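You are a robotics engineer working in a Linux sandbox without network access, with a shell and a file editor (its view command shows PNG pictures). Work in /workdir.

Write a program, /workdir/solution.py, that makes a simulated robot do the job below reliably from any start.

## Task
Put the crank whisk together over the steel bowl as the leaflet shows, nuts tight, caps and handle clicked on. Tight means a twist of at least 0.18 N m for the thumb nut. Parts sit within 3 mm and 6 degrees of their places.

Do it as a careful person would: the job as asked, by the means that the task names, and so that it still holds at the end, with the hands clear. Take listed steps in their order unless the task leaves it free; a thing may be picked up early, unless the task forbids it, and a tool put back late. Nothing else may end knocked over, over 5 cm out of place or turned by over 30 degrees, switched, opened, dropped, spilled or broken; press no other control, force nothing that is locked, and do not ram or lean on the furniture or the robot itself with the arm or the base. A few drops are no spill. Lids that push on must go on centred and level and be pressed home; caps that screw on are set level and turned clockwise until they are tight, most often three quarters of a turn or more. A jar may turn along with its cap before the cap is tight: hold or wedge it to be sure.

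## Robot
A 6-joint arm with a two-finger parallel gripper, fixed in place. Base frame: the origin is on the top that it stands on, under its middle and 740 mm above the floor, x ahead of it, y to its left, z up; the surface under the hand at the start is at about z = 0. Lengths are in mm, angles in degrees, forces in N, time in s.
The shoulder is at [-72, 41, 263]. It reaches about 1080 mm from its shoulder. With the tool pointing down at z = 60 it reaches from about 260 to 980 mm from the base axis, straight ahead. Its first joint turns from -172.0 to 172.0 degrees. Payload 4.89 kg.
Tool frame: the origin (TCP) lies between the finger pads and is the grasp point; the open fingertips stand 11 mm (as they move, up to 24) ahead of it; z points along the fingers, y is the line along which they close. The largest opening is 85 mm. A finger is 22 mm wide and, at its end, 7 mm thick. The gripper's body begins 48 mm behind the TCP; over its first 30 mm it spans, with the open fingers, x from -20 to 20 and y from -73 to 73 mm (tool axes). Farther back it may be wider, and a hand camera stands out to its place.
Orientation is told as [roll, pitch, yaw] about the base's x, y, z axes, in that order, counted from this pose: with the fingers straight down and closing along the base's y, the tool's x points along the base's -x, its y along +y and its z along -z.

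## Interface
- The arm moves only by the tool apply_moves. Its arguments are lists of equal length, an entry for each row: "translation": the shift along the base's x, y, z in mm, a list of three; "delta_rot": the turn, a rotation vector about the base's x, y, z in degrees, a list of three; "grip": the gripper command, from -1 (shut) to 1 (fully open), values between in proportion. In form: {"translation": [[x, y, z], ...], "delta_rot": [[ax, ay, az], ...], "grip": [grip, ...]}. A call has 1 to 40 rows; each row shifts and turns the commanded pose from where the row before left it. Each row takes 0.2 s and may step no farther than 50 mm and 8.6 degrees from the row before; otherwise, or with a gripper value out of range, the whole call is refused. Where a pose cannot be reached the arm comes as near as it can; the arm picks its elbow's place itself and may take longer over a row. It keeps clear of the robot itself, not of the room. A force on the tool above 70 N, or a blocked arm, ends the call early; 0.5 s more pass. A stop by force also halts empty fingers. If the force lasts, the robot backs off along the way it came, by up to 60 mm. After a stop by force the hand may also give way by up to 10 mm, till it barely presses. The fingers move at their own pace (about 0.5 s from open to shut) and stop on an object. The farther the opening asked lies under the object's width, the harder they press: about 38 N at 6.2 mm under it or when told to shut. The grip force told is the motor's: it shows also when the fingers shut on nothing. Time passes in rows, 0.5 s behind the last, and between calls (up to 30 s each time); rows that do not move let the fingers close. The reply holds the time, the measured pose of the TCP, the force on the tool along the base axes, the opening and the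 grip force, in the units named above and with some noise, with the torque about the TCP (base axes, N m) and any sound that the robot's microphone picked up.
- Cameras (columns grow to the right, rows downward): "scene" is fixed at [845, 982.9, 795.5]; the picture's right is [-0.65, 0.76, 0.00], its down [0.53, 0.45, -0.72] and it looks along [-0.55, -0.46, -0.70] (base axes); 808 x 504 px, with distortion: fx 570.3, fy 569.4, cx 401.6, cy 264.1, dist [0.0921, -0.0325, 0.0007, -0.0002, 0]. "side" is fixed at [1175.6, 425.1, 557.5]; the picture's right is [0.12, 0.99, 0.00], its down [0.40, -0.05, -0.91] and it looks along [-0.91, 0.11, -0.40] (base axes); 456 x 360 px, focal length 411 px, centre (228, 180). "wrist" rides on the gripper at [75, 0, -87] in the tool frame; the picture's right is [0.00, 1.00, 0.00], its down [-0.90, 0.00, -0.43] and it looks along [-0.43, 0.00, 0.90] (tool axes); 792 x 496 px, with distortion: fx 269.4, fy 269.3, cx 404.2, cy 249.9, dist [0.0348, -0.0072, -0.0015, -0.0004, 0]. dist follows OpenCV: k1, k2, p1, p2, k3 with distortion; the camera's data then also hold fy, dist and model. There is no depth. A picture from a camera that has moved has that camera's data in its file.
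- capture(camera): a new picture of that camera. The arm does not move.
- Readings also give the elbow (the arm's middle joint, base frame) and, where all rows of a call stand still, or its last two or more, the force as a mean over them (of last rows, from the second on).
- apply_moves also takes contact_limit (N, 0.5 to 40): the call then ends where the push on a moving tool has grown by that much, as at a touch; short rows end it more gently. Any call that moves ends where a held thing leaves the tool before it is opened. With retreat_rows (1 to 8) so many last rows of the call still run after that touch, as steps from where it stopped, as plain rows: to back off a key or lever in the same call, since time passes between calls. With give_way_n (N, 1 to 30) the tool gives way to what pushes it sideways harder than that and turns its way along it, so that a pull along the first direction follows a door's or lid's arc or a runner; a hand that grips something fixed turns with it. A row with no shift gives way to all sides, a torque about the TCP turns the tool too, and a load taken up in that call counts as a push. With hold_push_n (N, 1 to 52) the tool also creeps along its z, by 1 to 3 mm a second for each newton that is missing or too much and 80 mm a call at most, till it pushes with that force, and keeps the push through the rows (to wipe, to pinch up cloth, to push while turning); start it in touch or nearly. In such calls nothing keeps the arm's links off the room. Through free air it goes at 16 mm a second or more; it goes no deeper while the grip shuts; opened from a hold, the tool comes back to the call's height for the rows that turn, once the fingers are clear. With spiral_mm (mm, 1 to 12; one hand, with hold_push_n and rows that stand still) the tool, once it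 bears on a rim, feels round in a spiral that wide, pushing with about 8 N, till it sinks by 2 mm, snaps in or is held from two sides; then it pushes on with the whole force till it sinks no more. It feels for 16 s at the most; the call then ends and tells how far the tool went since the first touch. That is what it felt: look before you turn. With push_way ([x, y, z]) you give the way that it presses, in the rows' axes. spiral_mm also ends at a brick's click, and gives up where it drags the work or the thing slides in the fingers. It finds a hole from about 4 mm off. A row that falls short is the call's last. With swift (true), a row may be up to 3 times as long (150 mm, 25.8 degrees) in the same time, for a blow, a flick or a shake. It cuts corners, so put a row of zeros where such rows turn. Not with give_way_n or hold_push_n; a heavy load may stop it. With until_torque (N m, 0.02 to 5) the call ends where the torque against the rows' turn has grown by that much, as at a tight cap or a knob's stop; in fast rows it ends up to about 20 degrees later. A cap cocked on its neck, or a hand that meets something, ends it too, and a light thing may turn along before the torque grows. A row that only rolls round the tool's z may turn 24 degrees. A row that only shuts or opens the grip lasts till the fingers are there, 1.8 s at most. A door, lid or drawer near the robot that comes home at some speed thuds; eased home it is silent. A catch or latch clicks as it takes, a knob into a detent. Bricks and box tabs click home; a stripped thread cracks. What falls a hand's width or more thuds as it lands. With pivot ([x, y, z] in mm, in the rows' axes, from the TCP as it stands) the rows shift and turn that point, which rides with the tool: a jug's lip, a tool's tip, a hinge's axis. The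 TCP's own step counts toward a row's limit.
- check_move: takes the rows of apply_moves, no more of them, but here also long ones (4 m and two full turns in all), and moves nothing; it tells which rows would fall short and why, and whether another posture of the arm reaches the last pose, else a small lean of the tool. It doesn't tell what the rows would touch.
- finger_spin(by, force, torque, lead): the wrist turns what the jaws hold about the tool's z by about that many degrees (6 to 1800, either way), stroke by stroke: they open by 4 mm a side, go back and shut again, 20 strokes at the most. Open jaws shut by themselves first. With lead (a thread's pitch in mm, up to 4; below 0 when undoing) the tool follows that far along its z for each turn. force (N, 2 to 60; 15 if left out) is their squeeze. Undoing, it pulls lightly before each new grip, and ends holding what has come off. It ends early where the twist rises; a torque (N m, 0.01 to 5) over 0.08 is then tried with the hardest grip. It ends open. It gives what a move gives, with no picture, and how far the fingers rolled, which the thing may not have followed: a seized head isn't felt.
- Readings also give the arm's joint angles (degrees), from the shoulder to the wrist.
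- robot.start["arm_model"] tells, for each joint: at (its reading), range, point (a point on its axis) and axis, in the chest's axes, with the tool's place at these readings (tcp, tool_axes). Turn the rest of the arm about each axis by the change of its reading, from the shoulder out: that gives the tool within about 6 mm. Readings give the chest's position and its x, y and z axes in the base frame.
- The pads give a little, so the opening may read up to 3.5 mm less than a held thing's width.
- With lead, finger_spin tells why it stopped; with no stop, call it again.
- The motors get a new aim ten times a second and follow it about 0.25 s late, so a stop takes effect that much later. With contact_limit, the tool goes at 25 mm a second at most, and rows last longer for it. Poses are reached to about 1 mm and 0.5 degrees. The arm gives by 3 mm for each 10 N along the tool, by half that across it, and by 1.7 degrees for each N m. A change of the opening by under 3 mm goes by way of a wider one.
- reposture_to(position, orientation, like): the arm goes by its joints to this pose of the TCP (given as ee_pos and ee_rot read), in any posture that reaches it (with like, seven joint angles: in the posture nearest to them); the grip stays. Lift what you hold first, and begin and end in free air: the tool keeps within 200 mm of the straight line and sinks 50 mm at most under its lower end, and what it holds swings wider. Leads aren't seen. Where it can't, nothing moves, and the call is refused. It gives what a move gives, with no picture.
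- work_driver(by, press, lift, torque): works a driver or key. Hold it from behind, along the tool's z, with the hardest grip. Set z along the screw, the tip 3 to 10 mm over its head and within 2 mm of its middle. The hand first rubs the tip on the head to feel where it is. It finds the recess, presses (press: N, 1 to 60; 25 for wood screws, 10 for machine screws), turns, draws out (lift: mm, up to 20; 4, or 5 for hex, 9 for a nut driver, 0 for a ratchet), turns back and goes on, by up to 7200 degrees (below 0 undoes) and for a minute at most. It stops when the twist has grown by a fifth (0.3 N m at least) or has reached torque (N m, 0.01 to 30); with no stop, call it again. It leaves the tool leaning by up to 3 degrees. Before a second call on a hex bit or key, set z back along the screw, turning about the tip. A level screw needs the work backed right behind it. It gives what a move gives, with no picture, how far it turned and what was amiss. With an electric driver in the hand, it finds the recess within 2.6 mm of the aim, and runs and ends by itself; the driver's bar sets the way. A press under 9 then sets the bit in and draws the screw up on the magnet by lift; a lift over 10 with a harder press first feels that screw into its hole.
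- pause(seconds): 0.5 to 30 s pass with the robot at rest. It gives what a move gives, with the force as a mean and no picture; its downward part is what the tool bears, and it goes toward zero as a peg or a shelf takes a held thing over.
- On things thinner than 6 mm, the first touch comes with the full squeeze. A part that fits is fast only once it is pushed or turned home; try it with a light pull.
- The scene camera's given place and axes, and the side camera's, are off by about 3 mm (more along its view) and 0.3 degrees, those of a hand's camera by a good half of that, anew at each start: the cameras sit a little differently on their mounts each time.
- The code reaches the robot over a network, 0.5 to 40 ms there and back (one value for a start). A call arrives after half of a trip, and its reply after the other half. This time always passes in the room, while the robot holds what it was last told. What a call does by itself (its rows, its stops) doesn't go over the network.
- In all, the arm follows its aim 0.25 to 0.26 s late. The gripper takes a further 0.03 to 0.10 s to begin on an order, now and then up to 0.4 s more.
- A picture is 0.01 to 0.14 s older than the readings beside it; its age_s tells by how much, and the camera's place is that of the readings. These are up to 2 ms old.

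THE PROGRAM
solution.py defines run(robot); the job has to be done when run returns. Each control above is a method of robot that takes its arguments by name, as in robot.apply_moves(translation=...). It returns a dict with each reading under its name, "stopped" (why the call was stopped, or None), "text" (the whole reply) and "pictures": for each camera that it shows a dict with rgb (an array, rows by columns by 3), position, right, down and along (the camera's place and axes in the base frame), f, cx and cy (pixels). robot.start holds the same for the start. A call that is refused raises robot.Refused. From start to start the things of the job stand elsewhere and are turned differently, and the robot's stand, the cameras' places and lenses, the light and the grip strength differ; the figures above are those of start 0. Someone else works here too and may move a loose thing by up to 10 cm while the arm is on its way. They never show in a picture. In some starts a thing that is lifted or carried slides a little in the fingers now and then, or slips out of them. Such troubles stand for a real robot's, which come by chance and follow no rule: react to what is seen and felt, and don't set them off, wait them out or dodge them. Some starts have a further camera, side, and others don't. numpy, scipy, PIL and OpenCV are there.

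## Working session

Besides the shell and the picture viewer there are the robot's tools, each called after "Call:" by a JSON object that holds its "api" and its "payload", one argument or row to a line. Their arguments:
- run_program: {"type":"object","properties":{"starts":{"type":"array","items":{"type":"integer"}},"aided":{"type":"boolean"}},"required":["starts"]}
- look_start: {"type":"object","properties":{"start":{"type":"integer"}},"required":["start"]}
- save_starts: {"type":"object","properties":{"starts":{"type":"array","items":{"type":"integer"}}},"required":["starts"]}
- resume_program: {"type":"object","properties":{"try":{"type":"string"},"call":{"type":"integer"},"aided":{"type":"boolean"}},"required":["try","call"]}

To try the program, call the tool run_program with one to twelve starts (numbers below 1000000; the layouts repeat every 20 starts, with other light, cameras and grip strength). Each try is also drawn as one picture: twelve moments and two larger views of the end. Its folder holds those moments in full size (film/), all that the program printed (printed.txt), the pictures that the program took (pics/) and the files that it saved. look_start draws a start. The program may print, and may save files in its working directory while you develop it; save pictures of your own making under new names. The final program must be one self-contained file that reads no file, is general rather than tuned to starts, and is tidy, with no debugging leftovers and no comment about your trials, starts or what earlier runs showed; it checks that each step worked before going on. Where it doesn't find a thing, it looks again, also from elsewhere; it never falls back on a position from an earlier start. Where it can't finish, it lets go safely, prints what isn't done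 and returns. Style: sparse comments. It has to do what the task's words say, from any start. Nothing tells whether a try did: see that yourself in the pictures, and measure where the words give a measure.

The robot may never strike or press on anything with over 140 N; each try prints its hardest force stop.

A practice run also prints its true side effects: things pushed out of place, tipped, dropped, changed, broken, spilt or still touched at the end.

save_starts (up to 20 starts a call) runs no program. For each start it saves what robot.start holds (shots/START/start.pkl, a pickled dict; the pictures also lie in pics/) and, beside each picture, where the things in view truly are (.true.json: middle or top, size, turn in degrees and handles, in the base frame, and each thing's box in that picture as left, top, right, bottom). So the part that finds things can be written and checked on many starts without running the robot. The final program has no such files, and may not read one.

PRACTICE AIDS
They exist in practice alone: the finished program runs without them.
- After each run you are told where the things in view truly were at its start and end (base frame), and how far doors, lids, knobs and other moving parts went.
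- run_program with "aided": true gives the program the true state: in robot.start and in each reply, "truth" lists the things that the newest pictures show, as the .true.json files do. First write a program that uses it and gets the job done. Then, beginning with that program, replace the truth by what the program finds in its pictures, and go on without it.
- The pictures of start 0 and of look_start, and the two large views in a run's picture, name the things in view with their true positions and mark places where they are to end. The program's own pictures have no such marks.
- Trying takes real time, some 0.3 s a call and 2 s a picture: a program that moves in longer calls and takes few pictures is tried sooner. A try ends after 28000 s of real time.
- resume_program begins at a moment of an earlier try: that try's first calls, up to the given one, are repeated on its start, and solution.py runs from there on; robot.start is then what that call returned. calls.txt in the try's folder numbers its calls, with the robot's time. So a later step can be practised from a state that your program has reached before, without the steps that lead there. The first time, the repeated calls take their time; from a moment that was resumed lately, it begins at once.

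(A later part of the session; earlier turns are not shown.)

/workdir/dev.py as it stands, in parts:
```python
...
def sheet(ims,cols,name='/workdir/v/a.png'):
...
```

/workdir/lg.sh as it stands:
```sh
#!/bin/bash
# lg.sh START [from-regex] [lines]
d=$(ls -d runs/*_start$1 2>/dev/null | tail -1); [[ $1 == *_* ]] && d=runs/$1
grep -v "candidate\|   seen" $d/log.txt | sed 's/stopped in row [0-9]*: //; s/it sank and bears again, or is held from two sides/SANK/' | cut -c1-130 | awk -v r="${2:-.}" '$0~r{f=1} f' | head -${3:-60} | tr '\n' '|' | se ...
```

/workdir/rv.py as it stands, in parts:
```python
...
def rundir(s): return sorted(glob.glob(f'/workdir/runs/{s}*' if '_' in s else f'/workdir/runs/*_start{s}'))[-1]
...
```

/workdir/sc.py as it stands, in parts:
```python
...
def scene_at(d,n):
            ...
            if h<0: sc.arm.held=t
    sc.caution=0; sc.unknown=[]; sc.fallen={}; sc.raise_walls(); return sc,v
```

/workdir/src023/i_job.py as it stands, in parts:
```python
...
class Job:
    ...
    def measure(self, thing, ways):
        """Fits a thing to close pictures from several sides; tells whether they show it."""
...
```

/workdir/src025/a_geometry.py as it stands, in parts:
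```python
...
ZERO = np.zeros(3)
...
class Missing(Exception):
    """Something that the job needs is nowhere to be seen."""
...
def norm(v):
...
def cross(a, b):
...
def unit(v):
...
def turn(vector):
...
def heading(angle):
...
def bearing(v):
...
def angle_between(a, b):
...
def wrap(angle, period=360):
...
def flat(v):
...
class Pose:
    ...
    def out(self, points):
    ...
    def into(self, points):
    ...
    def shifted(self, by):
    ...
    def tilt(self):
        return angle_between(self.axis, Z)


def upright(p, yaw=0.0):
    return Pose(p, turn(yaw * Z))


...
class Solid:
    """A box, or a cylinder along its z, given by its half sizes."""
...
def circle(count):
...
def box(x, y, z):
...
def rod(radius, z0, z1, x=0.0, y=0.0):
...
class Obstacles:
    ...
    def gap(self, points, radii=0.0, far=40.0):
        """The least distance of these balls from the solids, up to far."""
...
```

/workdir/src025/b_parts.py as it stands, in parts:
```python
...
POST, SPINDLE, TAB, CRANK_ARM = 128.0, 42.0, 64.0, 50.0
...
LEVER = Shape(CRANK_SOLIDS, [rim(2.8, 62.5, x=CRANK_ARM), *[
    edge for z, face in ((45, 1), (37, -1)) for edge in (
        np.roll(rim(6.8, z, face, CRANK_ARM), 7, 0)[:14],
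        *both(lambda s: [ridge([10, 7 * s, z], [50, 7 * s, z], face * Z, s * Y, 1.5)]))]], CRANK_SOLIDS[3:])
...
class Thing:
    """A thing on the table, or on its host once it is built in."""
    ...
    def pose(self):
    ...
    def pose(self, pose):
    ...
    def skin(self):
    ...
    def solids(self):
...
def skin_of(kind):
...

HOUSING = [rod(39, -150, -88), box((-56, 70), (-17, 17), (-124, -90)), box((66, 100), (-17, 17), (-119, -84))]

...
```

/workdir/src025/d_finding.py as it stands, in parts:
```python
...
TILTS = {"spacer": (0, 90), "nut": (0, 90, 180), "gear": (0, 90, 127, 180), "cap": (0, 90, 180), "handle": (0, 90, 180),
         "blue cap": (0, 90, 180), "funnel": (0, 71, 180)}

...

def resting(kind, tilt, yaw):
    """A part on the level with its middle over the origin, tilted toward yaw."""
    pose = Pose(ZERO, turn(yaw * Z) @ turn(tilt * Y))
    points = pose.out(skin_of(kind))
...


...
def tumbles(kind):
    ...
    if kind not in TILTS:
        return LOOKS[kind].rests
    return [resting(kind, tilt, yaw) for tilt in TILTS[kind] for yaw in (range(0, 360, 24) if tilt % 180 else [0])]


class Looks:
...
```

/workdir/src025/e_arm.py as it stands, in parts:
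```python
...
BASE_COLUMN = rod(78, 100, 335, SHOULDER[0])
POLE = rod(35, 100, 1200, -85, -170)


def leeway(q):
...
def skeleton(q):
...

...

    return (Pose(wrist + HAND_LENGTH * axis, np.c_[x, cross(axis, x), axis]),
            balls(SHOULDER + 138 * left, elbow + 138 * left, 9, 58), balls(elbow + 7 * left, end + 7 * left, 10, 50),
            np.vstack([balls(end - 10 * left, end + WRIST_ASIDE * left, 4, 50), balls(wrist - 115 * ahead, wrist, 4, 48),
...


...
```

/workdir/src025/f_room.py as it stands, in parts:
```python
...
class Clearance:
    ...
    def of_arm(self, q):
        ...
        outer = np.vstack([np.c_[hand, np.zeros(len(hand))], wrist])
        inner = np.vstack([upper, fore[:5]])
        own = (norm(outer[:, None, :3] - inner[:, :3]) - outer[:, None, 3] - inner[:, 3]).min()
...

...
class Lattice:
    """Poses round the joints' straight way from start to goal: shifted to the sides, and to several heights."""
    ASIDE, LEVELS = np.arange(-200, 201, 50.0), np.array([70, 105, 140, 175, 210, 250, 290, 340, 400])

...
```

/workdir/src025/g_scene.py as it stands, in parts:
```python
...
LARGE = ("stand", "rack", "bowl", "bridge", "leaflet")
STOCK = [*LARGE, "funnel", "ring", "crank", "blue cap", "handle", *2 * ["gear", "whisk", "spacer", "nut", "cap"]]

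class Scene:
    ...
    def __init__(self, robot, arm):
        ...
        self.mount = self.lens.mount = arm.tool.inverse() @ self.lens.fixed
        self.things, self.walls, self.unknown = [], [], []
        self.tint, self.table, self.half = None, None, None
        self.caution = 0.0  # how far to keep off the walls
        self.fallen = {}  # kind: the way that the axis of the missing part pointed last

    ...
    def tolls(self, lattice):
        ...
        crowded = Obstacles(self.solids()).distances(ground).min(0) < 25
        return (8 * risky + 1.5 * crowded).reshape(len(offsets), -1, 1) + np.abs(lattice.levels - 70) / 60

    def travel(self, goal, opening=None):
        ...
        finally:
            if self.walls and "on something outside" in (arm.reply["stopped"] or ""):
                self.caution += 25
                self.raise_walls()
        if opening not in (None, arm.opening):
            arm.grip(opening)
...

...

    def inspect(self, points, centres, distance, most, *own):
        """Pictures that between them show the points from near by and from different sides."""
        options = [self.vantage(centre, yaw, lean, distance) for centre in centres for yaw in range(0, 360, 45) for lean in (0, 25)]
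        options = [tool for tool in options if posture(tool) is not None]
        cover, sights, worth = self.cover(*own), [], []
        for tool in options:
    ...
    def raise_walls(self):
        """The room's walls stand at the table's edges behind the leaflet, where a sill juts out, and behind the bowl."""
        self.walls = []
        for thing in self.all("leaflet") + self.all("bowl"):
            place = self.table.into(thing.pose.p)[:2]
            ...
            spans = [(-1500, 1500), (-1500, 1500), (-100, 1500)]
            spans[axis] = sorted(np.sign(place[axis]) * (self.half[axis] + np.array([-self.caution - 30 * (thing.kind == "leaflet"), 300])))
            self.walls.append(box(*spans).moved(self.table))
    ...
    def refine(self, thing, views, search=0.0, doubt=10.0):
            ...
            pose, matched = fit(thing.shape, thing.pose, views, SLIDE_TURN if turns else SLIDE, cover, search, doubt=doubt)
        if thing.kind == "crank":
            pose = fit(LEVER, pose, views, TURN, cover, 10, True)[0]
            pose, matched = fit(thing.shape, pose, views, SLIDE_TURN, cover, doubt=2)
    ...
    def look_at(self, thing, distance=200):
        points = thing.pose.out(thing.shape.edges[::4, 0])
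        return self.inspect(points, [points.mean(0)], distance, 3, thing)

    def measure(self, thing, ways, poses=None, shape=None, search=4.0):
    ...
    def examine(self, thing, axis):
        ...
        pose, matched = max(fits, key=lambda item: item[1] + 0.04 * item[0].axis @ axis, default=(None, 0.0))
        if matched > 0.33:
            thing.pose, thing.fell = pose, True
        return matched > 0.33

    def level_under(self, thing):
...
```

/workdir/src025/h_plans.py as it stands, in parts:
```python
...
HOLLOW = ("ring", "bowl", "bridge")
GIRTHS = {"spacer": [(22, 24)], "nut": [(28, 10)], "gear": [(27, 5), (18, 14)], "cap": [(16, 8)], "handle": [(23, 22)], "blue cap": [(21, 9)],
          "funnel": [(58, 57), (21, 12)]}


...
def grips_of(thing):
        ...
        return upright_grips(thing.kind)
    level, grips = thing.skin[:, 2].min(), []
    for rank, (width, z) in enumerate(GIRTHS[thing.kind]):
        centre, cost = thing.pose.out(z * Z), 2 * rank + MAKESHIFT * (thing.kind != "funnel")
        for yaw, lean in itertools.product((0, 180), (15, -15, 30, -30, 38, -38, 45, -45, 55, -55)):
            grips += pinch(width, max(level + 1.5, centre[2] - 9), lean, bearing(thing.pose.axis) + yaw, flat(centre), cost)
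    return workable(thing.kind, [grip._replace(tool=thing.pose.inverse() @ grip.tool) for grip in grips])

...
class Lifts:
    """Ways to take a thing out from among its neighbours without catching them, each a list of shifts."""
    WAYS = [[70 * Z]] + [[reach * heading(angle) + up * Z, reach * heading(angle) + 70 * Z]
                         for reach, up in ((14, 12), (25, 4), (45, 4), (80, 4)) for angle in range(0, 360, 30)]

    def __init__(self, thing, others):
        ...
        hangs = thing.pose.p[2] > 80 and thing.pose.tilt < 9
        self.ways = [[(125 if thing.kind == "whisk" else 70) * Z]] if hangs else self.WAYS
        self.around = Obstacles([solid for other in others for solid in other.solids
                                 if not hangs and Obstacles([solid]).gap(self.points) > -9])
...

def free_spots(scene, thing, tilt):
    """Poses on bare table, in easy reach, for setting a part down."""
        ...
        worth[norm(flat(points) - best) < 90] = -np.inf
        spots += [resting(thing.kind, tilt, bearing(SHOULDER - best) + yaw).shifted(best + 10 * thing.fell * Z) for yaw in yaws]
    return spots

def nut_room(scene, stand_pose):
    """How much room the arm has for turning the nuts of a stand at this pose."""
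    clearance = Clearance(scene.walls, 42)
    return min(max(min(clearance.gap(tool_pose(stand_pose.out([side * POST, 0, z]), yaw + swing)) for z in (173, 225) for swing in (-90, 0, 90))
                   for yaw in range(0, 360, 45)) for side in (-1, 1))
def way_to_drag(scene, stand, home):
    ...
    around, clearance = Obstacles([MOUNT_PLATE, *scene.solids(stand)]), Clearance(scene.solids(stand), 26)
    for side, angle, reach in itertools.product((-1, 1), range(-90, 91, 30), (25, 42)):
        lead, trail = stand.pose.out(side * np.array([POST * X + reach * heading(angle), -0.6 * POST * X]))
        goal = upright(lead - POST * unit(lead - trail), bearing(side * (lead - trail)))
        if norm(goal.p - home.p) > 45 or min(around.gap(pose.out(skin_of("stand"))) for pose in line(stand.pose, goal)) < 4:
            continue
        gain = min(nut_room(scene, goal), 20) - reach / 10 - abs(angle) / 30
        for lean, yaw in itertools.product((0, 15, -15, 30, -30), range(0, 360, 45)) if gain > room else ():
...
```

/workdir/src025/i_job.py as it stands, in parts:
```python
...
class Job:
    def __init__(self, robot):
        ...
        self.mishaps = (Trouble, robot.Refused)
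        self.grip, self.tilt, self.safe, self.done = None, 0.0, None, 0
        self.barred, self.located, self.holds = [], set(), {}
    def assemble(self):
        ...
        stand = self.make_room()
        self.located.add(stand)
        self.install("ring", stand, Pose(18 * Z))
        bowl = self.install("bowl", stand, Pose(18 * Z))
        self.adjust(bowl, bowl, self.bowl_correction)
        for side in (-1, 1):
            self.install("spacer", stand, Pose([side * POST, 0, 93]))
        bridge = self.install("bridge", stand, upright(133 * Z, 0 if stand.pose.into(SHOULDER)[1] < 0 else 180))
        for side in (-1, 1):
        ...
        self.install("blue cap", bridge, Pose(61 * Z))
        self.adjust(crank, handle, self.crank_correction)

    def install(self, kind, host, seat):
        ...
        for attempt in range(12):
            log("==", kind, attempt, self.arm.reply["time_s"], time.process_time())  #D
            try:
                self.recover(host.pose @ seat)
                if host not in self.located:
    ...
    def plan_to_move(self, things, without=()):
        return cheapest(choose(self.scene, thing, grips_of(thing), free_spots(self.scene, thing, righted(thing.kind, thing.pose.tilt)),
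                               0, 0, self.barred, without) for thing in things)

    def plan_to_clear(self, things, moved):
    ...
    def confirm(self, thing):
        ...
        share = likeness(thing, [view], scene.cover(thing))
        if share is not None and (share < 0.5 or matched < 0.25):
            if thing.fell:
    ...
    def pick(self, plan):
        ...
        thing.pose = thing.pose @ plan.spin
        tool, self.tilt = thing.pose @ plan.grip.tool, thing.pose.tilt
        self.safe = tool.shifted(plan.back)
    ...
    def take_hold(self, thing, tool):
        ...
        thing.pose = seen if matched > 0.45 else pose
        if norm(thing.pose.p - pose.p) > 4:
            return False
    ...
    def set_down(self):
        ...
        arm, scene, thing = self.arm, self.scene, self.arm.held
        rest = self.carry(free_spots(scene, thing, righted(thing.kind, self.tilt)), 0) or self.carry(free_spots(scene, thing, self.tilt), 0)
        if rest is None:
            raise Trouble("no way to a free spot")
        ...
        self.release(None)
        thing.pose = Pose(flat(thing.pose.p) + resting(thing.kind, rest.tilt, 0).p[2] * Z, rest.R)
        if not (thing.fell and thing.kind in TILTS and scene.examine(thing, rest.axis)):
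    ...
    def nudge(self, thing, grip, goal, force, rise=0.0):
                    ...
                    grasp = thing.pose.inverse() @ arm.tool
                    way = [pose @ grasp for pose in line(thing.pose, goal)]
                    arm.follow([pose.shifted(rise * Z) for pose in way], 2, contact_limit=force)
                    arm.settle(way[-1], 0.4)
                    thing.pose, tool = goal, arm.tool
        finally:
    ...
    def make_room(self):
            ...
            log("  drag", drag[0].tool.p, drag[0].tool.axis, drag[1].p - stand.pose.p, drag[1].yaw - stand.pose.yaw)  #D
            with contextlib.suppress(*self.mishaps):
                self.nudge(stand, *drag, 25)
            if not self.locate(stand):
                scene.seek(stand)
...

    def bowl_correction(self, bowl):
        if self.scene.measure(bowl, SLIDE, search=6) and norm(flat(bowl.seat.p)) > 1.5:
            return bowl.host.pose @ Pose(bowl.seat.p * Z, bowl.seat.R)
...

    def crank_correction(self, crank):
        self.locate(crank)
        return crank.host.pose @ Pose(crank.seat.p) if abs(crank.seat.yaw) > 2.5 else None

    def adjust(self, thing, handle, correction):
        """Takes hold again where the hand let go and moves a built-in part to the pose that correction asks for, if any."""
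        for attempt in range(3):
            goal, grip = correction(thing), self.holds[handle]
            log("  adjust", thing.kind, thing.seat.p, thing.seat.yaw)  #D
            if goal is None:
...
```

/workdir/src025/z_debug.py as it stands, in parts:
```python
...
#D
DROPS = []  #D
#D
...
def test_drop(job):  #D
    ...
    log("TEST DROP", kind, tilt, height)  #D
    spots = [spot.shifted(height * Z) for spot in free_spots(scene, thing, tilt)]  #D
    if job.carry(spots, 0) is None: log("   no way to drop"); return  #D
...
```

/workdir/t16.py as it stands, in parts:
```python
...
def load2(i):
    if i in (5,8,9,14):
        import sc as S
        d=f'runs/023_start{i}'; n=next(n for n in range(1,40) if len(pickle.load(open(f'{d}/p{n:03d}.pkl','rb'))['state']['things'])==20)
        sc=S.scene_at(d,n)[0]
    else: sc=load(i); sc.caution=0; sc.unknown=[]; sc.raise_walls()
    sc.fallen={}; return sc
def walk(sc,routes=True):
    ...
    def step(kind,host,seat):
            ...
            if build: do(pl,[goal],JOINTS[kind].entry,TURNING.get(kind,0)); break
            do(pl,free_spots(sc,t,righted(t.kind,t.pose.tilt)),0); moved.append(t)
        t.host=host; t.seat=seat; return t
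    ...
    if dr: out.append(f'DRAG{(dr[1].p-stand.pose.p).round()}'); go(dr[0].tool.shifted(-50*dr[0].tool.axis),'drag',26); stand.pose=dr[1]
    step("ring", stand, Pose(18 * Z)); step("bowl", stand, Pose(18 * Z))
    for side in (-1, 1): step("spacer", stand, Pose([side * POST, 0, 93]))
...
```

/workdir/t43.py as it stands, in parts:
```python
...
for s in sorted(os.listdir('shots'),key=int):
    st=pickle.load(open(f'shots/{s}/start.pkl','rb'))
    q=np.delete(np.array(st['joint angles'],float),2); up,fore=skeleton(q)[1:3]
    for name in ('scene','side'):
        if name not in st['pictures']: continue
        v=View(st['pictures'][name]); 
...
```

View /workdir/v/a.png

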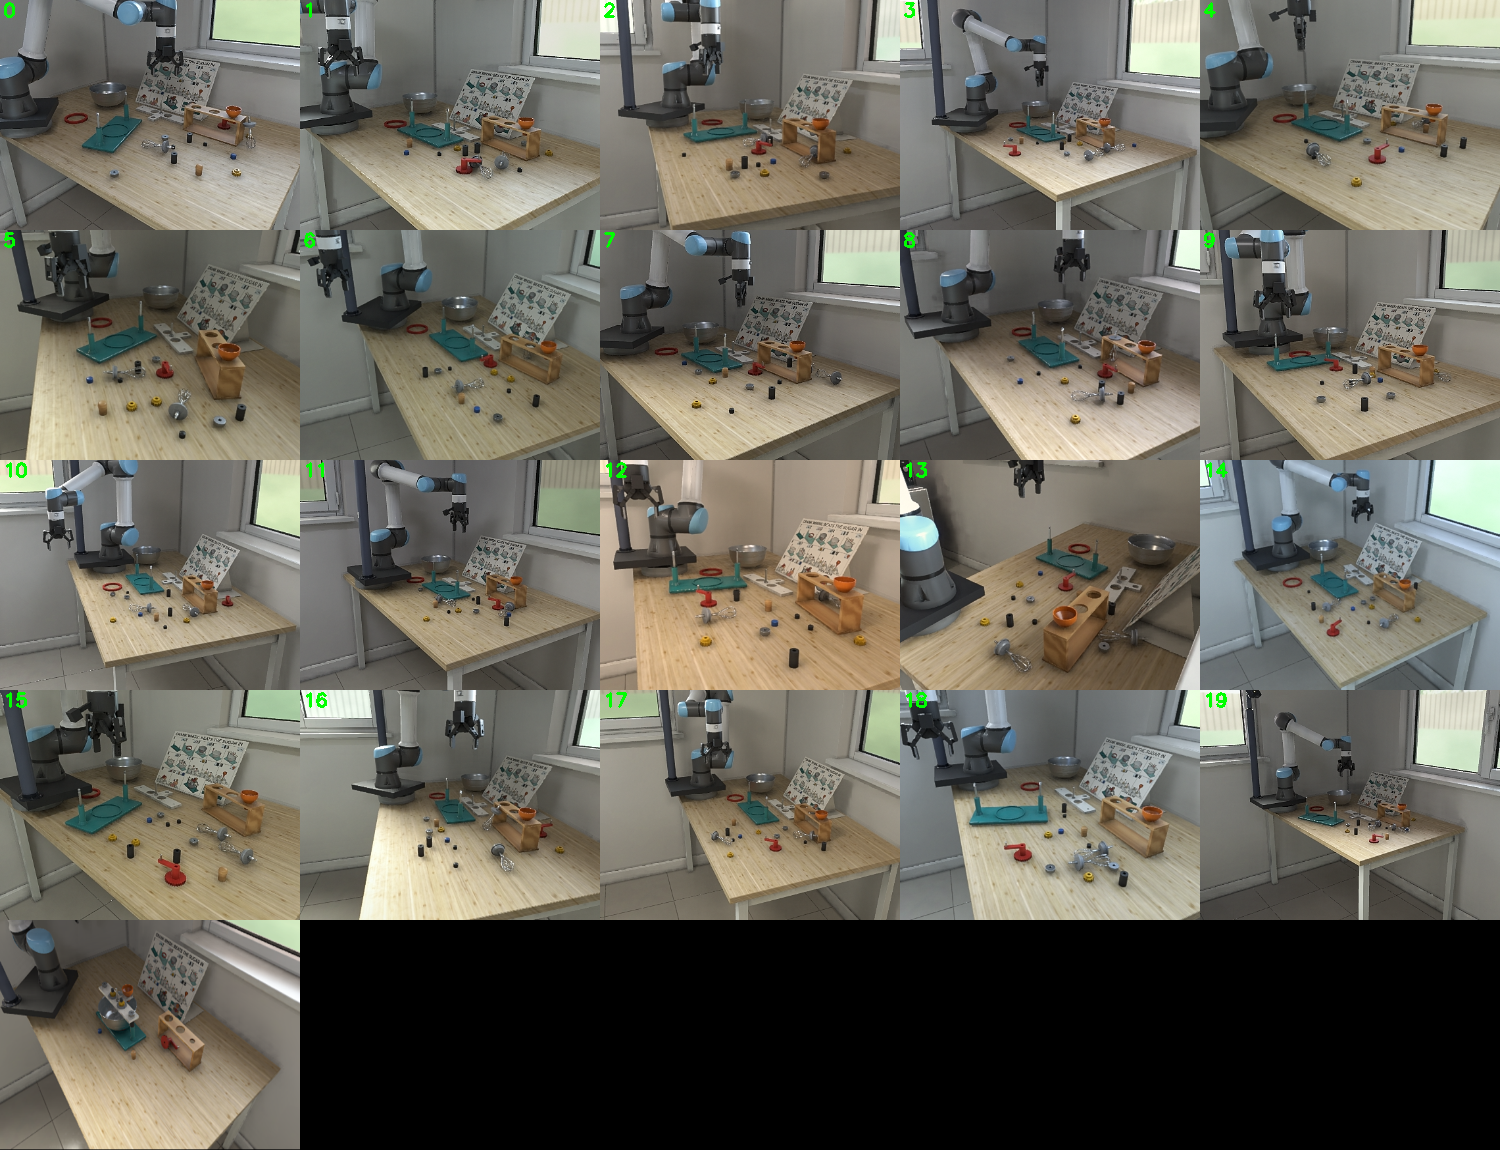

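```bash
cd /workdir && cat > t44.py <<'E'
from sc import *
import re
ims=[]
for s,run in ((10,'025'),(16,'025'),(17,'025'),(2,'025')):
    sc,_=scene_at(f'runs/{run}_start{s}',23)
    bowl=sc.table.into(sc.all('bowl')[0].pose.p); leaf=sc.table.into(sc.all('leaflet')[0].pose.p)
    ax=np.argmin(sc.half-np.abs(leaf[:2])); u=sc.table.R[:,ax]*np.sign(leaf[ax]); w=sc.table.R[:,1-ax]*np.sign(bowl[1-ax]); H=sc.half[1-ax]
    st=pickle.load(open(f'shots/{s}/start.pkl','rb')); v=View(st['pictures']['side'])
    a,z=np.meshgrid(np.arange(-1200,500,3.),np.arange(900,-200,-3.))
    P=sc.table.p+(H+35)*w+a[...,None]*u+z[...,None]*Z
    im=cv2.remap(v.rgb[...,::-1].copy(),v.project(P).astype(np.float32),None,cv2.INTER_CUBIC)
    for k in range(-1200,500,200): cv2.putText(im,str(k),((k+1200)//3,360),0,.35,(0,255,0),1); cv2.line(im,((k+1200)//3,340),((k+1200)//3,366),(0,255,0))
    for k in range(0,900,200): cv2.putText(im,str(k),(0,(900-k)//3),0,.35,(0,255,0),1)
    ims.append(im); print(s,sc.half.round(),'shoulder',((SHOULDER-sc.table.p)@np.c_[u,w]-[0,H]).round(),'cam',((v.camera.p-sc.table.p)@np.c_[u,w,Z]-[0,H,0]).round())
    if s==10:
        for l in open('runs/024_start10/replies.txt'):
            if 'outside' in l:
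                q=np.delete(np.array(eval(re.search(r'joint angles: (\[[^\]]*\])',l)[1])),2); up,fo=skeleton(q)[1:3]
                print(q,((up[-1,:3]-sc.table.p)@np.c_[u,w,Z]-[0,H,0]).round(),((fo[0,:3]-sc.table.p)@np.c_[u,w,Z]-[0,H,0]).round(),l[:60]); break
sheet(ims,2)
E
python3 t44.py
```

```text
10 [434. 678.] shoulder [-173. -352.] cam [ -598. -2345.   705.]
[ -5.4 -39.4 150.4 110.9  90.  -21.4] [-10. -96. 591.] [-141.  -84.  591.] 134 time_s: 605.7 | ee_pos: [267.5, 114.8, 208.7] | ee_rot: 
16 [674. 431.] shoulder [-364. -430.] cam [ -314. -1703.   436.]
17 [666. 432.] shoulder [-271. -284.] cam [ -706. -2259.   807.]
2 [434. 677.] shoulder [-287. -332.] cam [ -491. -2021.   389.]
```

View /workdir/v/a.png

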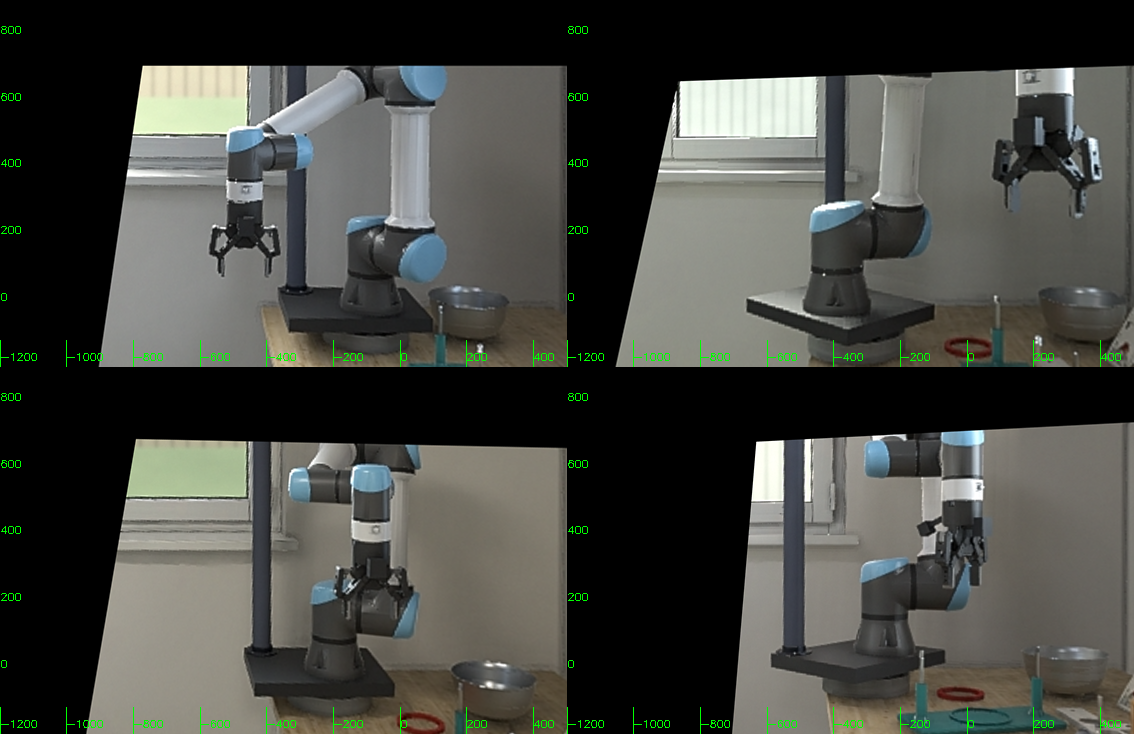

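```bash
cd /workdir
cat > t45.py <<'E'
from rv import *
from scipy.spatial import ConvexHull
P=np.vstack([29*circle(90),29*circle(90)+10*Z,10.6*circle(60)+45*Z,[[x,y,z] for x in (0,50) for y in (-7,7) for z in (37,45)],6.8*circle(24)+[50,0,37],6.8*circle(24)+[50,0,45],3*circle(12)+[50,0,63]])
for com in ([3.7,0,15.7],[7,0,20]):
  com=np.array(com); out={}
  rng=np.random.default_rng(0)
  for d in unit(rng.normal(size=(300,3))):
    step=0.05
    for it in range(1500):
        h=(P-com)@d; g=(P-com)[h.argmax()]; g=g-(g@d)*d; d=unit(d-step*unit(g)); step=max(step*0.99,0.002)
    key=(round(angle_between(-d,Z)/4)*4,round(abs(bearing(d))/6)*6 if angle_between(-d,Z)>5 else 0); out[key]=out.get(key,0)+1
  print(sorted(out.items(),key=lambda x:-x[1]))
E
python3 t45.py; python3 - <<'E'
import pickle
P=pickle.load(open('/workdir/runs/025_start7/p110.pkl','rb'))
print([t for t in P['truth'] if 'crank' in t['name']])
P=pickle.load(open('/workdir/runs/025_start7/p030.pkl','rb'))
print([t for t in P['truth'] if 'crank' in t['name']])
E
./lg.sh 025_start7 '== crank' 40
```

```text
[((116, 90), 171), ((0, 0), 98), ((116, 180), 3), ((116, 108), 3), ((116, 144), 3), ((116, 96), 3), ((116, 174), 3), ((116, 120), 3), ((116, 138), 2), ((116, 132), 2), ((116, 114), 2), ((116, 102), 2), ((116, 150), 2), ((116, 168), 2), ((164, 162), 1)]
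[((116, 90), 209), ((0, 0), 61), ((52, 6), 7), ((60, 30), 6), ((52, 0), 4), ((116, 180), 3), ((160, 156), 3), ((56, 12), 2), ((160, 162), 2), ((116, 120), 1), ((160, 150), 1), ((108, 78), 1)]
[{'name': 'crank gear', 'centre': [705.0, -275.0, 32.0], 'size': [84.0, 55.0, 63.0], 'yaw': -46.0, 'tilt': 1, 'foot_top_z': [0.0, 64.0]}]
[{'name': 'crank gear', 'centre': [705.0, -274.0, 32.0], 'size': [84.0, 55.0, 63.0], 'yaw': -45.0, 'tilt': 0, 'foot_top_z': [0.0, 63.0]}]
== crank 0 1248.10 198.30|plan crank 0 15 55 73 16.53 ([0 0 70.0])|pic 109|confirm [694.9 -264.5 0] [0.3 -0.9 0] 0.45|width 54.70 55|pic 110|held [-0.3 0 -0.1] 0.52|! call 347 the held thing left the tool|TROUBLE the crank slipped out of the fingers
== crank 1 1272.70 204.62|pic 111|pic 112|pic 113|gone ()|pic 114|pic 115|pic 116|pic 117|gone ()|pic 118|way None|pic 119|pic 120|pic 121|pic 122|pic 123|pic 124|! call 363 the arm was blocked (upper arm on something outside)|TROUBLE looking the arm stopped on its way (the arm was blocked (upper arm on something outside); the commanded pose is now the me|way None|way None|way 0.60|pic 125|pic 126|pic 127|pic 128|pic 129|gone ()|pic 130|way None|
```

```bash
cd /workdir && python3 - <<'E'
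import re
def sub(f,a,b,n=1):
    s=open('src/'+f).read(); assert s.count(a)==n,(f,a,s.count(a)); open('src/'+f,'w').write(s.replace(a,b))
# hand and elbow
sub('b_parts.py','HOUSING = [rod(39, -150, -88), box((-56, 70), (-17, 17), (-124, -90)), box((66, 100), (-17, 17), (-119, -84))]',
 'HOUSING = [rod(39, -150, -86), box((-58, -30), (-18, 18), (-126, -82)), box((30, 70), (-17, 17), (-124, -89)),\n           box((66, 100), (-17, 17), (-119, -82))]')
sub('e_arm.py','''    return (Pose(wrist + HAND_LENGTH * axis, np.c_[x, cross(axis, x), axis]),
            balls(SHOULDER + 138 * left, elbow + 138 * left, 9, 58), balls(elbow + 7 * left, end + 7 * left, 10, 50),''',
'''    lid = np.c_[elbow + 187 * left + ELBOW_LID @ [out, Z, left], np.full(len(ELBOW_LID), 22)]
    return (Pose(wrist + HAND_LENGTH * axis, np.c_[x, cross(axis, x), axis]),
            np.vstack([balls(SHOULDER + 138 * left, elbow + 138 * left, 9, 58), lid]), balls(elbow + 7 * left, end + 7 * left, 10, 50),''')
sub('e_arm.py','POLE = rod(35, 100, 1200, -85, -170)\n','POLE = rod(35, 100, 1200, -85, -170)\nELBOW_LID = 38 * circle(6)\n')
sub('f_room.py','inner = np.vstack([upper, fore[:5]])','inner = np.vstack([upper[:9], fore[:5]])')
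sub('f_room.py','np.array([70, 105, 140,','np.array([40, 70, 105, 140,')
sub('g_scene.py','np.abs(lattice.levels - 70) / 60','np.abs(lattice.levels - 40) / 60')
# walls
sub('g_scene.py','''        self.things, self.walls, self.unknown = [], [], []
        self.tint, self.table, self.half = None, None, None
        self.caution = 0.0  # how far to keep off the walls
''','''        self.things, self.walls, self.unknown = [], [], []
        self.tint, self.table, self.half = None, None, None
''')
sub('g_scene.py','''            if self.walls and "on something outside" in (arm.reply["stopped"] or ""):
                self.caution += 25
                self.raise_walls()
''','''            if "on something outside" in (arm.reply["stopped"] or ""):
                self.walls = [Solid(wall.pose, wall.half + 25, False) for wall in self.walls]
''')
sub('g_scene.py','''        self.walls = []
        for thing in self.all("leaflet")''','''        for thing in self.all("leaflet")''')
sub('g_scene.py','np.array([-self.caution - 30 * (thing.kind == "leaflet"), 300])','np.array([-30 * (thing.kind == "leaflet"), 300])')
# looking
sub('g_scene.py','''    def inspect(self, points, centres, distance, most, *own):
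        """Pictures that between them show the points from near by and from different sides."""
        options = [self.vantage(centre, yaw, lean, distance) for centre in centres for yaw in range(0, 360, 45) for lean in (0, 25)]
        options = [tool for tool in options if posture(tool) is not None]
        cover, sights, worth = self.cover(*own), [], []''','''    def inspect(self, points, centres, distance, most, own=None, leans=(0, 25)):
        """Pictures that between them show the points from near by and from different sides."""
        options = [self.vantage(centre, yaw, lean, distance) for centre in centres for yaw in range(0, 360, 45) for lean in leans]
        options = [tool for tool in options if posture(tool) is not None]
        cover, sights, worth = self.cover(own), [], []''')
sub('g_scene.py','''        points = thing.pose.out(thing.shape.edges[::4, 0])
        return self.inspect(points, [points.mean(0)], distance, 3, thing)
''','''        """Close pictures of a thing; from farther off and more aslant where the hand has no room."""
        points, views = thing.pose.out(thing.shape.edges[::4, 0]), []
        for scale, leans in ((1, (0, 25)), (1.4, (0, 25, 45)), (2, (-15, 10, 35, 55))):
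            if len(views) < 2:
                views += self.inspect(points, [points.mean(0)], scale * distance, 3 - len(views), thing, leans)
        return views
''')
sub('g_scene.py','''        if matched > 0.33:
            thing.pose, thing.fell = pose, True
        return matched > 0.33
''','''        if len(views) > 1 and matched < 0.6:
            askew, share = fit(thing.shape, pose, views, np.r_[SHIFT, swings(X, Y, Z)], cover, 4)
            log("   askew", askew.tilt, askew.p - pose.p, share)  #D
            pose, matched = (askew, share) if share > matched + 0.12 else (pose, matched)
        found = matched > (0.18 if thing.kind in VIVID else 0.33)
        if found:
            thing.pose, thing.fell = pose, True
        return found
''')
sub('g_scene.py','''STOCK = [*LARGE,''','''VIVID = ("funnel", "crank", "blue cap", "gear")
STOCK = [*LARGE,''')
sub('g_scene.py','''        if thing.kind == "crank":
            pose = fit(LEVER''','''        if thing.kind == "crank" and pose.tilt < 10:
            pose = fit(LEVER''')
# tumbles
sub('d_finding.py','''"funnel": (0, 71, 180)}''','''"funnel": (0, 71, 180), "crank": (0, 117)}''')
sub('d_finding.py','''def resting(kind, tilt, yaw):
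    """A part on the level with its middle over the origin, tilted toward yaw."""
    pose = Pose(ZERO, turn(yaw * Z) @ turn(tilt * Y))''','''def resting(kind, tilt, yaw, roll=0.0):
    """A part on the level with its middle over the origin, rolled round its own axis and tilted toward yaw."""
    pose = Pose(ZERO, turn(yaw * Z) @ turn(tilt * Y) @ turn(roll * Z))''')
sub('d_finding.py','''        return LOOKS[kind].rests
''','''        return LOOKS[kind].rests
    if kind == "crank":
        return [resting(kind, tilt, yaw, roll) for tilt, roll in ((0, 0), (117, 90), (117, -90)) for yaw in range(0, 360, 15)]
''')
sub('a_geometry.py','''        return angle_between(self.axis, Z)
''','''        return angle_between(self.axis, Z)

    @property
    def roll(self):
        return -bearing(-self.R[2]) if self.tilt > 10 else 0.0
''')
sub('h_plans.py','''GIRTHS = {"spacer": [(22, 24)], "nut": [(28, 10)], "gear": [(27, 5), (18, 14)], "cap": [(16, 8)], "handle": [(23, 22)], "blue cap": [(21, 9)],
          "funnel": [(58, 57), (21, 12)]}''','''GIRTHS = {"spacer": [(22, 24)], "nut": [(28, 10)], "gear": [(27, 5), (18, 14)], "cap": [(16, 8)], "handle": [(23, 22)], "blue cap": [(21, 9)],
          "funnel": [(58, 57), (21, 12)], "crank": [(55, 5), (21.5, 23)]}
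LENGTHS = {"spacer": 40, "nut": 16, "gear": 18, "cap": 13, "handle": 35, "blue cap": 15, "funnel": 63, "crank": 48}''')
sub('h_plans.py','''    level, grips = thing.skin[:, 2].min(), []
    for rank, (width, z) in enumerate(GIRTHS[thing.kind]):
        centre, cost = thing.pose.out(z * Z), 2 * rank + MAKESHIFT * (thing.kind != "funnel")
        for yaw, lean in itertools.product((0, 180), (15, -15, 30, -30, 38, -38, 45, -45, 55, -55)):
            grips += pinch(width, max(level + 1.5, centre[2] - 9), lean, bearing(thing.pose.axis) + yaw, flat(centre), cost)
''','''    level, length, grips = thing.skin[:, 2].min(), LENGTHS[thing.kind], []
    holds = [(width, z, 0, 2 * rank + MAKESHIFT * (thing.kind != "funnel")) for rank, (width, z) in enumerate(GIRTHS[thing.kind])]
    for width, z, across, cost in holds + [(length, length / 2, 90, 1.5 * MAKESHIFT)] * (thing.pose.tilt < 140):
        centre = thing.pose.out(z * Z)
        for yaw, lean in itertools.product((across, across + 180), (0, 15, -15, 30, -30, 38, -38, 45, -45, 55, -55, -70)):
            grips += pinch(width, max(level + 1.5, centre[2] - 9), lean, bearing(thing.pose.axis) + yaw, flat(centre), cost)
''')
sub('h_plans.py','''def free_spots(scene, thing, tilt):''','''def free_spots(scene, thing, tilt, roll):''')
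sub('h_plans.py','''bearing(SHOULDER - best) + yaw).shifted''','''bearing(SHOULDER - best) + yaw, roll).shifted''')
sub('h_plans.py','''    WAYS = [[70 * Z]] + [[reach * heading(angle) + up * Z, reach * heading(angle) + 70 * Z]
                         for reach, up in ((14, 12), (25, 4), (45, 4), (80, 4)) for angle in range(0, 360, 30)]
''','''    ASIDE = [[reach * heading(angle) + up * Z, reach * heading(angle) + 70 * Z]
             for reach, up in ((14, 12), (25, 4), (45, 4), (80, 4)) for angle in range(0, 360, 30)]
''')
sub('h_plans.py','''        self.ways = [[(125 if thing.kind == "whisk" else 70) * Z]] if hangs else self.WAYS
''','''        rise = (125 if hangs else 70) if thing.kind == "whisk" else 70 if hangs else 40
        self.ways = [[rise * Z]] + ([] if hangs else self.ASIDE)
''')
sub('h_plans.py','for z in (173, 225)','for z in (173, 218)')
sub('h_plans.py','''range(-90, 91, 30), (25, 42)):
        lead, trail = stand.pose.out(side * np.array([POST * X + reach * heading(angle), -0.6 * POST * X]))''','''range(-90, 91, 15), (25, 42, 60, 75)):
        lead, trail = stand.pose.out(side * np.array([POST * X + reach * heading(angle), -POST * X]))''')
sub('h_plans.py','''        if norm(goal.p - home.p) > 45 or min(''','''        if norm(goal.p - home.p) > 44 or abs(wrap(goal.yaw - home.yaw)) > 22:
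            continue
        if min(''')
sub('h_plans.py','reach / 10 - abs(angle) / 30','reach / 15 - abs(angle) / 45')
E
sed -i 's/sc.caution=0; sc.unknown=\[\]; sc.fallen={}; sc.raise_walls(); return sc,v/sc.unknown=[]; sc.fallen={}; sc.walls=[]; first=next(P for P in (pickle.load(open(f,"rb"))["state"]["things"] for f in sorted(glob.glob(d+"\/p*.pkl"))) if len(P)>=5); now=sc.things; sc.things=[Thing(k,Pose(a,R)) for k,a,R,h in first]; sc.raise_walls(); sc.things=now; return sc,v/' sc.py
sed -i 's/sc.caution=0; sc.unknown=\[\]; sc.raise_walls()/sc.walls=[]; sc.unknown=[]; sc.raise_walls()/' t16.py; cat t34.py; sed -n '/^def way_to_drag/,$p' src/h_plans.py
```

```text
from t16 import *
for i in (0,1,2,4,5,6,7,8,9,10,11,12,13,14):
    sc=load2(i); st=sc.all('stand')[0]; t0=time.process_time(); d=way_to_drag(sc,st,st.pose)
    print(i,round(nut_room(sc,st.pose),1),d and (d[0].tool.p,d[0].tool.axis,d[1].p-st.pose.p,d[1].yaw-st.pose.yaw,nut_room(sc,d[1])),round(time.process_time()-t0,1))
def way_to_drag(scene, stand, home):
    """A grip on a stud and a pose near home to pull the stand to, if its nuts cannot be turned where it is."""
    room, best = nut_room(scene, stand.pose), None
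    if room > 4:
        return None
    around, clearance = Obstacles([MOUNT_PLATE, *scene.solids(stand)]), Clearance(scene.solids(stand), 26)
    for side, angle, reach in itertools.product((-1, 1), range(-90, 91, 15), (25, 42, 60, 75)):
        lead, trail = stand.pose.out(side * np.array([POST * X + reach * heading(angle), -POST * X]))
        goal = upright(lead - POST * unit(lead - trail), bearing(side * (lead - trail)))
        if norm(goal.p - home.p) > 44 or abs(wrap(goal.yaw - home.yaw)) > 22:
            continue
        if min(around.gap(pose.out(skin_of("stand"))) for pose in line(stand.pose, goal)) < 4:
            continue
        gain = min(nut_room(scene, goal), 20) - reach / 15 - abs(angle) / 45
        for lean, yaw in itertools.product((0, 15, -15, 30, -30), range(0, 360, 45)) if gain > room else ():
            grip = pinch(8, 118, lean, yaw, side * POST * X)[0]
            ends = [pose @ grip.tool for pose in (stand.pose, goal)]
            worth = gain - grip.cost - clearance.strain([ends[0].shifted(-50 * ends[0].axis), *ends, ends[1].shifted(-50 * ends[1].axis)])
            if worth > room:
                room, best = worth, (grip._replace(tool=ends[0]), goal)
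    return best
```

```bash
cd /workdir && cat > ed.py <<'E'
def sub(f,a,b,n=1):
    s=open('/workdir/src/'+f).read(); assert s.count(a)==n,(f,a,s.count(a)); open('/workdir/src/'+f,'w').write(s.replace(a,b))
E
python3 - <<'E'
from ed import sub
f='i_job.py'
sub(f,'self.grip, self.tilt, self.safe, self.done = None, 0.0, None, 0','self.grip, self.lay, self.safe, self.done = None, None, None, 0')
sub(f,'''        self.located.add(stand)
        self.install("ring", stand, Pose(18 * Z))
        bowl = self.install("bowl", stand, Pose(18 * Z))
        self.adjust(bowl, bowl, self.bowl_correction)
''','''        self.located.add(stand)
        recess, top = Pose(18 * Z), upright(133 * Z, 0 if stand.pose.into(SHOULDER)[1] < 0 else 180)
        self.clear_site([*Thing("bowl", stand.pose @ recess).solids, *Thing("bridge", stand.pose @ top).solids])
        self.install("ring", stand, recess)
        bowl = self.install("bowl", stand, recess)
        self.adjust(bowl, bowl, self.bowl_correction, 1.5)
''')
sub(f,'''self.install("bridge", stand, upright(133 * Z, 0 if stand.pose.into(SHOULDER)[1] < 0 else 180))''','''self.install("bridge", stand, top)''')
sub(f,'''        self.adjust(crank, handle, self.crank_correction)
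''','''        self.adjust(crank, handle, self.crank_correction, 2.5)
        self.locate(stand)
        self.adjust(bowl, bowl, self.bowl_correction, 2.2)
''')
sub(f,'''            log("==", kind, attempt, self.arm.reply["time_s"], time.process_time())  #D
''','''            log("==", kind, attempt, self.arm.reply["time_s"], time.process_time())  #D
            if self.done >= UNTIL: raise Missing("the test ends here")  #D
''')
sub(f,'''        return cheapest(choose(self.scene, thing, grips_of(thing), free_spots(self.scene, thing, righted(thing.kind, thing.pose.tilt)),
                               0, 0, self.barred, without) for thing in things)
''','''        """A way to put one of the things on a free spot: turned up if it has tipped over, or else as it lies."""
        def plan(thing, tilt):
            spots = free_spots(self.scene, thing, tilt, thing.pose.roll)
            return choose(self.scene, thing, grips_of(thing), spots, 0, 0, self.barred, without)

        return cheapest(plan(thing, righted(thing.kind, thing.pose.tilt)) or tipped(thing) and plan(thing, thing.pose.tilt)
                        for thing in things)
''')
sub(f,'''        if share is not None and (share < 0.5 or matched < 0.25):''','''        if share is not None and matched < (0.45 if share < 0.5 else 0.12 if thing.kind in VIVID and share > 0.8 else 0.25):''')
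sub(f,'tool, self.tilt = thing.pose @ plan.grip.tool, thing.pose.tilt','tool, self.lay = thing.pose @ plan.grip.tool, thing.pose')
sub(f,'''        if norm(thing.pose.p - pose.p) > 4:''','''        if norm(thing.pose.p - pose.p) > 4 and grip.cost < MAKESHIFT:''')
sub(f,'''        rest = self.carry(free_spots(scene, thing, righted(thing.kind, self.tilt)), 0) or self.carry(free_spots(scene, thing, self.tilt), 0)
''','''        tilt, roll = self.lay.tilt, self.lay.roll
        rest = self.carry(free_spots(scene, thing, righted(thing.kind, tilt), roll), 0) or self.carry(free_spots(scene, thing, tilt, roll), 0)
''')
sub(f,'resting(thing.kind, rest.tilt, 0).p[2]','resting(thing.kind, rest.tilt, 0, roll).p[2]')
sub(f,'''                    way = [pose @ grasp for pose in line(thing.pose, goal)]
                    arm.follow([pose.shifted(rise * Z) for pose in way], 2, contact_limit=force)
                    arm.settle(way[-1], 0.4)
''','''                    way = [(pose @ grasp).shifted(rise * Z) for pose in (thing.pose, *line(thing.pose, goal))]
                    arm.follow([*way, goal @ grasp], 2, contact_limit=force)
                    arm.settle(goal @ grasp, 0.4)
''')
sub(f,'self.nudge(stand, *drag, 25)','self.nudge(stand, *drag, 40, 8)')
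sub(f,'''    def bowl_correction(self, bowl):
        if self.scene.measure(bowl, SLIDE, search=6) and norm(flat(bowl.seat.p)) > 1.5:''','''    def clear_site(self, site):
        """Moves away the parts that these solids, once they are built up, would make hard to reach."""
        scene = self.scene
        near = [thing for thing in scene.things
                if thing.kind in JOINTS and thing.kind not in HOLLOW and Obstacles(site).gap(thing.skin, far=200) < 130]
        with contextlib.suppress(*self.mishaps):
            for thing in near:
                scene.unknown = site
                later = self.plan_to_move([thing])
                scene.unknown = []
                now = self.plan_to_move([thing]) if later is None or later.cost > AWKWARD else None
                log("  site", thing.kind, now and now.cost, later and later.cost)  #D
                if now and (later is None or later.cost > now.cost + 5):
                    self.pick(now)
                    self.set_down()

    def bowl_correction(self, bowl, within):
        if self.scene.measure(bowl, SLIDE, search=6) and norm(flat(bowl.seat.p)) > within:''')
sub(f,'''    def crank_correction(self, crank):''','''    def crank_correction(self, crank, within):''')
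sub(f,'abs(crank.seat.yaw) > 2.5','abs(crank.seat.yaw) > within')
sub(f,'''    def adjust(self, thing, handle, correction):
        """Takes hold again where the hand let go and moves a built-in part to the pose that correction asks for, if any."""
        for attempt in range(3):
            goal, grip = correction(thing), self.holds[handle]
''','''    def adjust(self, thing, handle, correction, within):
        """Takes hold again and moves a built-in part to the pose that correction asks for, if any."""
        for attempt in range(3):
            goal, last = correction(thing, within), self.holds[handle]
''')
sub(f,'''            with contextlib.suppress(*self.mishaps):
                tool = self.nudge(thing, grip._replace(tool=handle.host.pose @ grip.tool), goal, 10, float(thing is handle))
''','''            grip = hold_on(self.scene, handle, last._replace(tool=handle.host.pose @ last.tool))
            with contextlib.suppress(*self.mishaps):
                tool = self.nudge(thing, grip, goal, 10, float(thing is handle))
''')
sub('h_plans.py','''def nut_room(scene''','''def hold_on(scene, thing, last):
    """A grip, in the room's axes, on a part that is built in: the last one if the hand still has room for it."""
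    clearance = Clearance(scene.solids(thing), last.opening)

    def strain(grip):
        return clearance.strain([grip.tool.shifted(-50 * grip.tool.axis), grip.tool])

    others = [grip._replace(tool=thing.pose @ spin @ grip.tool) for grip in upright_grips(thing.kind)[:6] for spin in symmetries(thing.kind)]
    return last if strain(last) < 3 else min(last, *others, key=strain)


def nut_room(scene''')
sub('z_debug.py','DROPS = []  #D','DROPS, UNTIL = [], 99  #D')
sub('z_debug.py','free_spots(scene, thing, tilt)]','free_spots(scene, thing, tilt, 90)]')
s=open('t16.py').read()
s=s.replace("free_spots(sc,t,righted(t.kind,t.pose.tilt))","free_spots(sc,t,righted(t.kind,t.pose.tilt),0)")
s=s.replace('''    step("ring", stand''','''    J.mishaps=(Trouble,); J.pick=lambda pl:(out.append(f'SITE-{pl.thing.kind}:{text(pl)}'),do(pl,free_spots(sc,pl.thing,righted(pl.thing.kind,pl.thing.pose.tilt),0),0)); J.set_down=lambda:0
    J.clear_site([*Thing("bowl", stand.pose @ Pose(18*Z)).solids, *Thing("bridge", stand.pose @ upright(133 * Z, 0 if stand.pose.into(SHOULDER)[1] < 0 else 180)).solids])
    step("ring", stand''')
s=s.replace('''    if i in (5,8,9,14):
        import sc as S
        d=f'runs/023_start{i}'; n=next(n for n in range(1,40) if len(pickle.load(open(f'{d}/p{n:03d}.pkl','rb'))['state']['things'])==20)''','''    if i in (3,5,8,9,14,15,16,17,18,19):
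        import sc as S
        d=S.rundir(str(i)); n=next(n for n in range(1,40) if len(pickle.load(open(f'{d}/p{n:03d}.pkl','rb'))['state']['things'])==20)''')
open('t16.py','w').write(s)
E
ls -d runs/*start15 runs/*start19 runs/*start3; sed -i 's/(0,1,2,4,5,6,7,8,9,10,11,12,13,14)/(0,1,2,3,4,5,6,7,8,9,10,11,12,13,14,16,17,18)/' t34.py; python3 t34.py 2>&1 | cut -c1-200
```

```text
runs/018_start3
runs/021_start3
runs/022_start3
runs/023_start3
0 32.0 None 0.5
1 32.0 None 0.6
2 32.0 None 0.6
3 32.0 None 0.6
4 32.0 None 0.5
5 32.0 None 0.6
6 23.9 None 0.6
7 32.0 None 0.6
8 32.0 None 0.6
9 32.0 None 0.7
10 -22.2 (array([490.04, 124.79, 142.26]), array([ 0.,  0., -1.]), array([42.  ,  0.35,  0.  ]), np.float64(0.0), 32.0) 23.4
11 32.0 None 0.5
12 31.7 None 0.7
13 32.0 None 0.4
14 32.0 None 0.4
16 -36.7 (array([ 92.46, 497.07, 142.26]), array([ 0.,  0., -1.]), array([29.3 , 30.09,  0.  ]), np.float64(0.0), -3.6865081787109375) 16.8
17 32.0 None 0.6
18 32.0 None 0.7ls: cannot access 'runs/*start15': No such file or directory
ls: cannot access 'runs/*start19': No such file or directory
```

```bash
cd /workdir && cat > t46.py <<'E'
from t16 import *
sc=load2(16); stand=sc.all('stand')[0]; home=stand.pose
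print([(t.kind,stand.pose.into(t.pose.p)[:2].round().tolist()) for t in sc.things if norm(t.pose.p-stand.pose.p)<300], stand.pose.into(SHOULDER).round())
around=Obstacles([MOUNT_PLATE,*sc.solids(stand)])
for side,angle,reach in itertools.product((-1,1),range(-135,136,45),(42,75)):
    lead, trail = stand.pose.out(side * np.array([POST * X + reach * heading(angle), -POST * X]))
    goal = upright(lead - POST * unit(lead - trail), bearing(side * (lead - trail)))
    if norm(goal.p-home.p)>46: continue
    print(side,angle,reach,round(norm(goal.p-home.p)),round(wrap(goal.yaw-home.yaw)),round(min(around.gap(pose.out(skin_of("stand"))) for pose in line(stand.pose, goal))),round(nut_room(sc,goal)))
E
python3 t46.py
```

```text
[('stand', [0.0, 0.0]), ('bridge', [-46.0, 126.0]), ('leaflet', [-8.0, 251.0]), ('ring', [-281.0, -25.0]), ('handle', [156.0, -119.0]), ('gear', [207.0, -110.0]), ('whisk', [250.0, 121.0]), ('nut', [82.0, -154.0]), ('nut', [216.0, -162.0])] [-251. -324.  263.]
-1 -135 42 31 -7 -3 11
-1 -90 42 21 -9 -3 2
-1 -90 75 39 -16 -3 29
-1 -45 42 35 -6 -3 -27
-1 0 42 42 0 22 -57
-1 45 42 35 6 33 -79
-1 90 42 21 9 34 -77
-1 90 75 39 16 34 -69
-1 135 42 31 7 32 -39
1 -135 42 31 -7 16 -49
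1 -90 42 21 -9 1 -35
1 -90 75 39 -16 2 -32
1 -45 42 35 -6 8 -16
1 0 42 42 0 24 -4
1 45 42 35 6 8 -10
1 90 42 21 9 -3 -34
1 90 75 39 16 -3 -26
1 135 42 31 7 1 -56
```

```bash
cd /workdir && cat > t47.py <<'E'
from rv import *
out=[]
for s,name in ((7,'scene'),(15,'side'),(5,'side'),(13,'scene'),(12,'scene'),(17,'side')):
    st=pickle.load(open(f'shots/{s}/start.pkl','rb')); v=View(st['pictures'][name]); c=np.array([-85,-170,0.]); d=unit(flat(c-v.camera.p)); u=cross(d,Z)
    a,z=np.meshgrid(np.arange(-100,100,1.),np.arange(350,50,-1.))
    im=cv2.remap(v.rgb[...,::-1].copy(),v.project(c+a[...,None]*u+z[...,None]*Z).astype(np.float32),None,cv2.INTER_CUBIC)
    for k in (-35,-25,25,35): cv2.line(im,(100+k,0),(100+k,60),(0,255,0))
    out.append(im); print(s,d.round(2))
sheet(out,6)
E
python3 t47.py
```

```text
7 [-0.71  0.7  -0.  ]
15 [ 0.3   0.95 -0.  ]
5 [-0.79  0.61 -0.  ]
13 [ 0.03 -1.   -0.  ]
12 [-0.99  0.17 -0.  ]
17 [-0.99  0.12 -0.  ]
```

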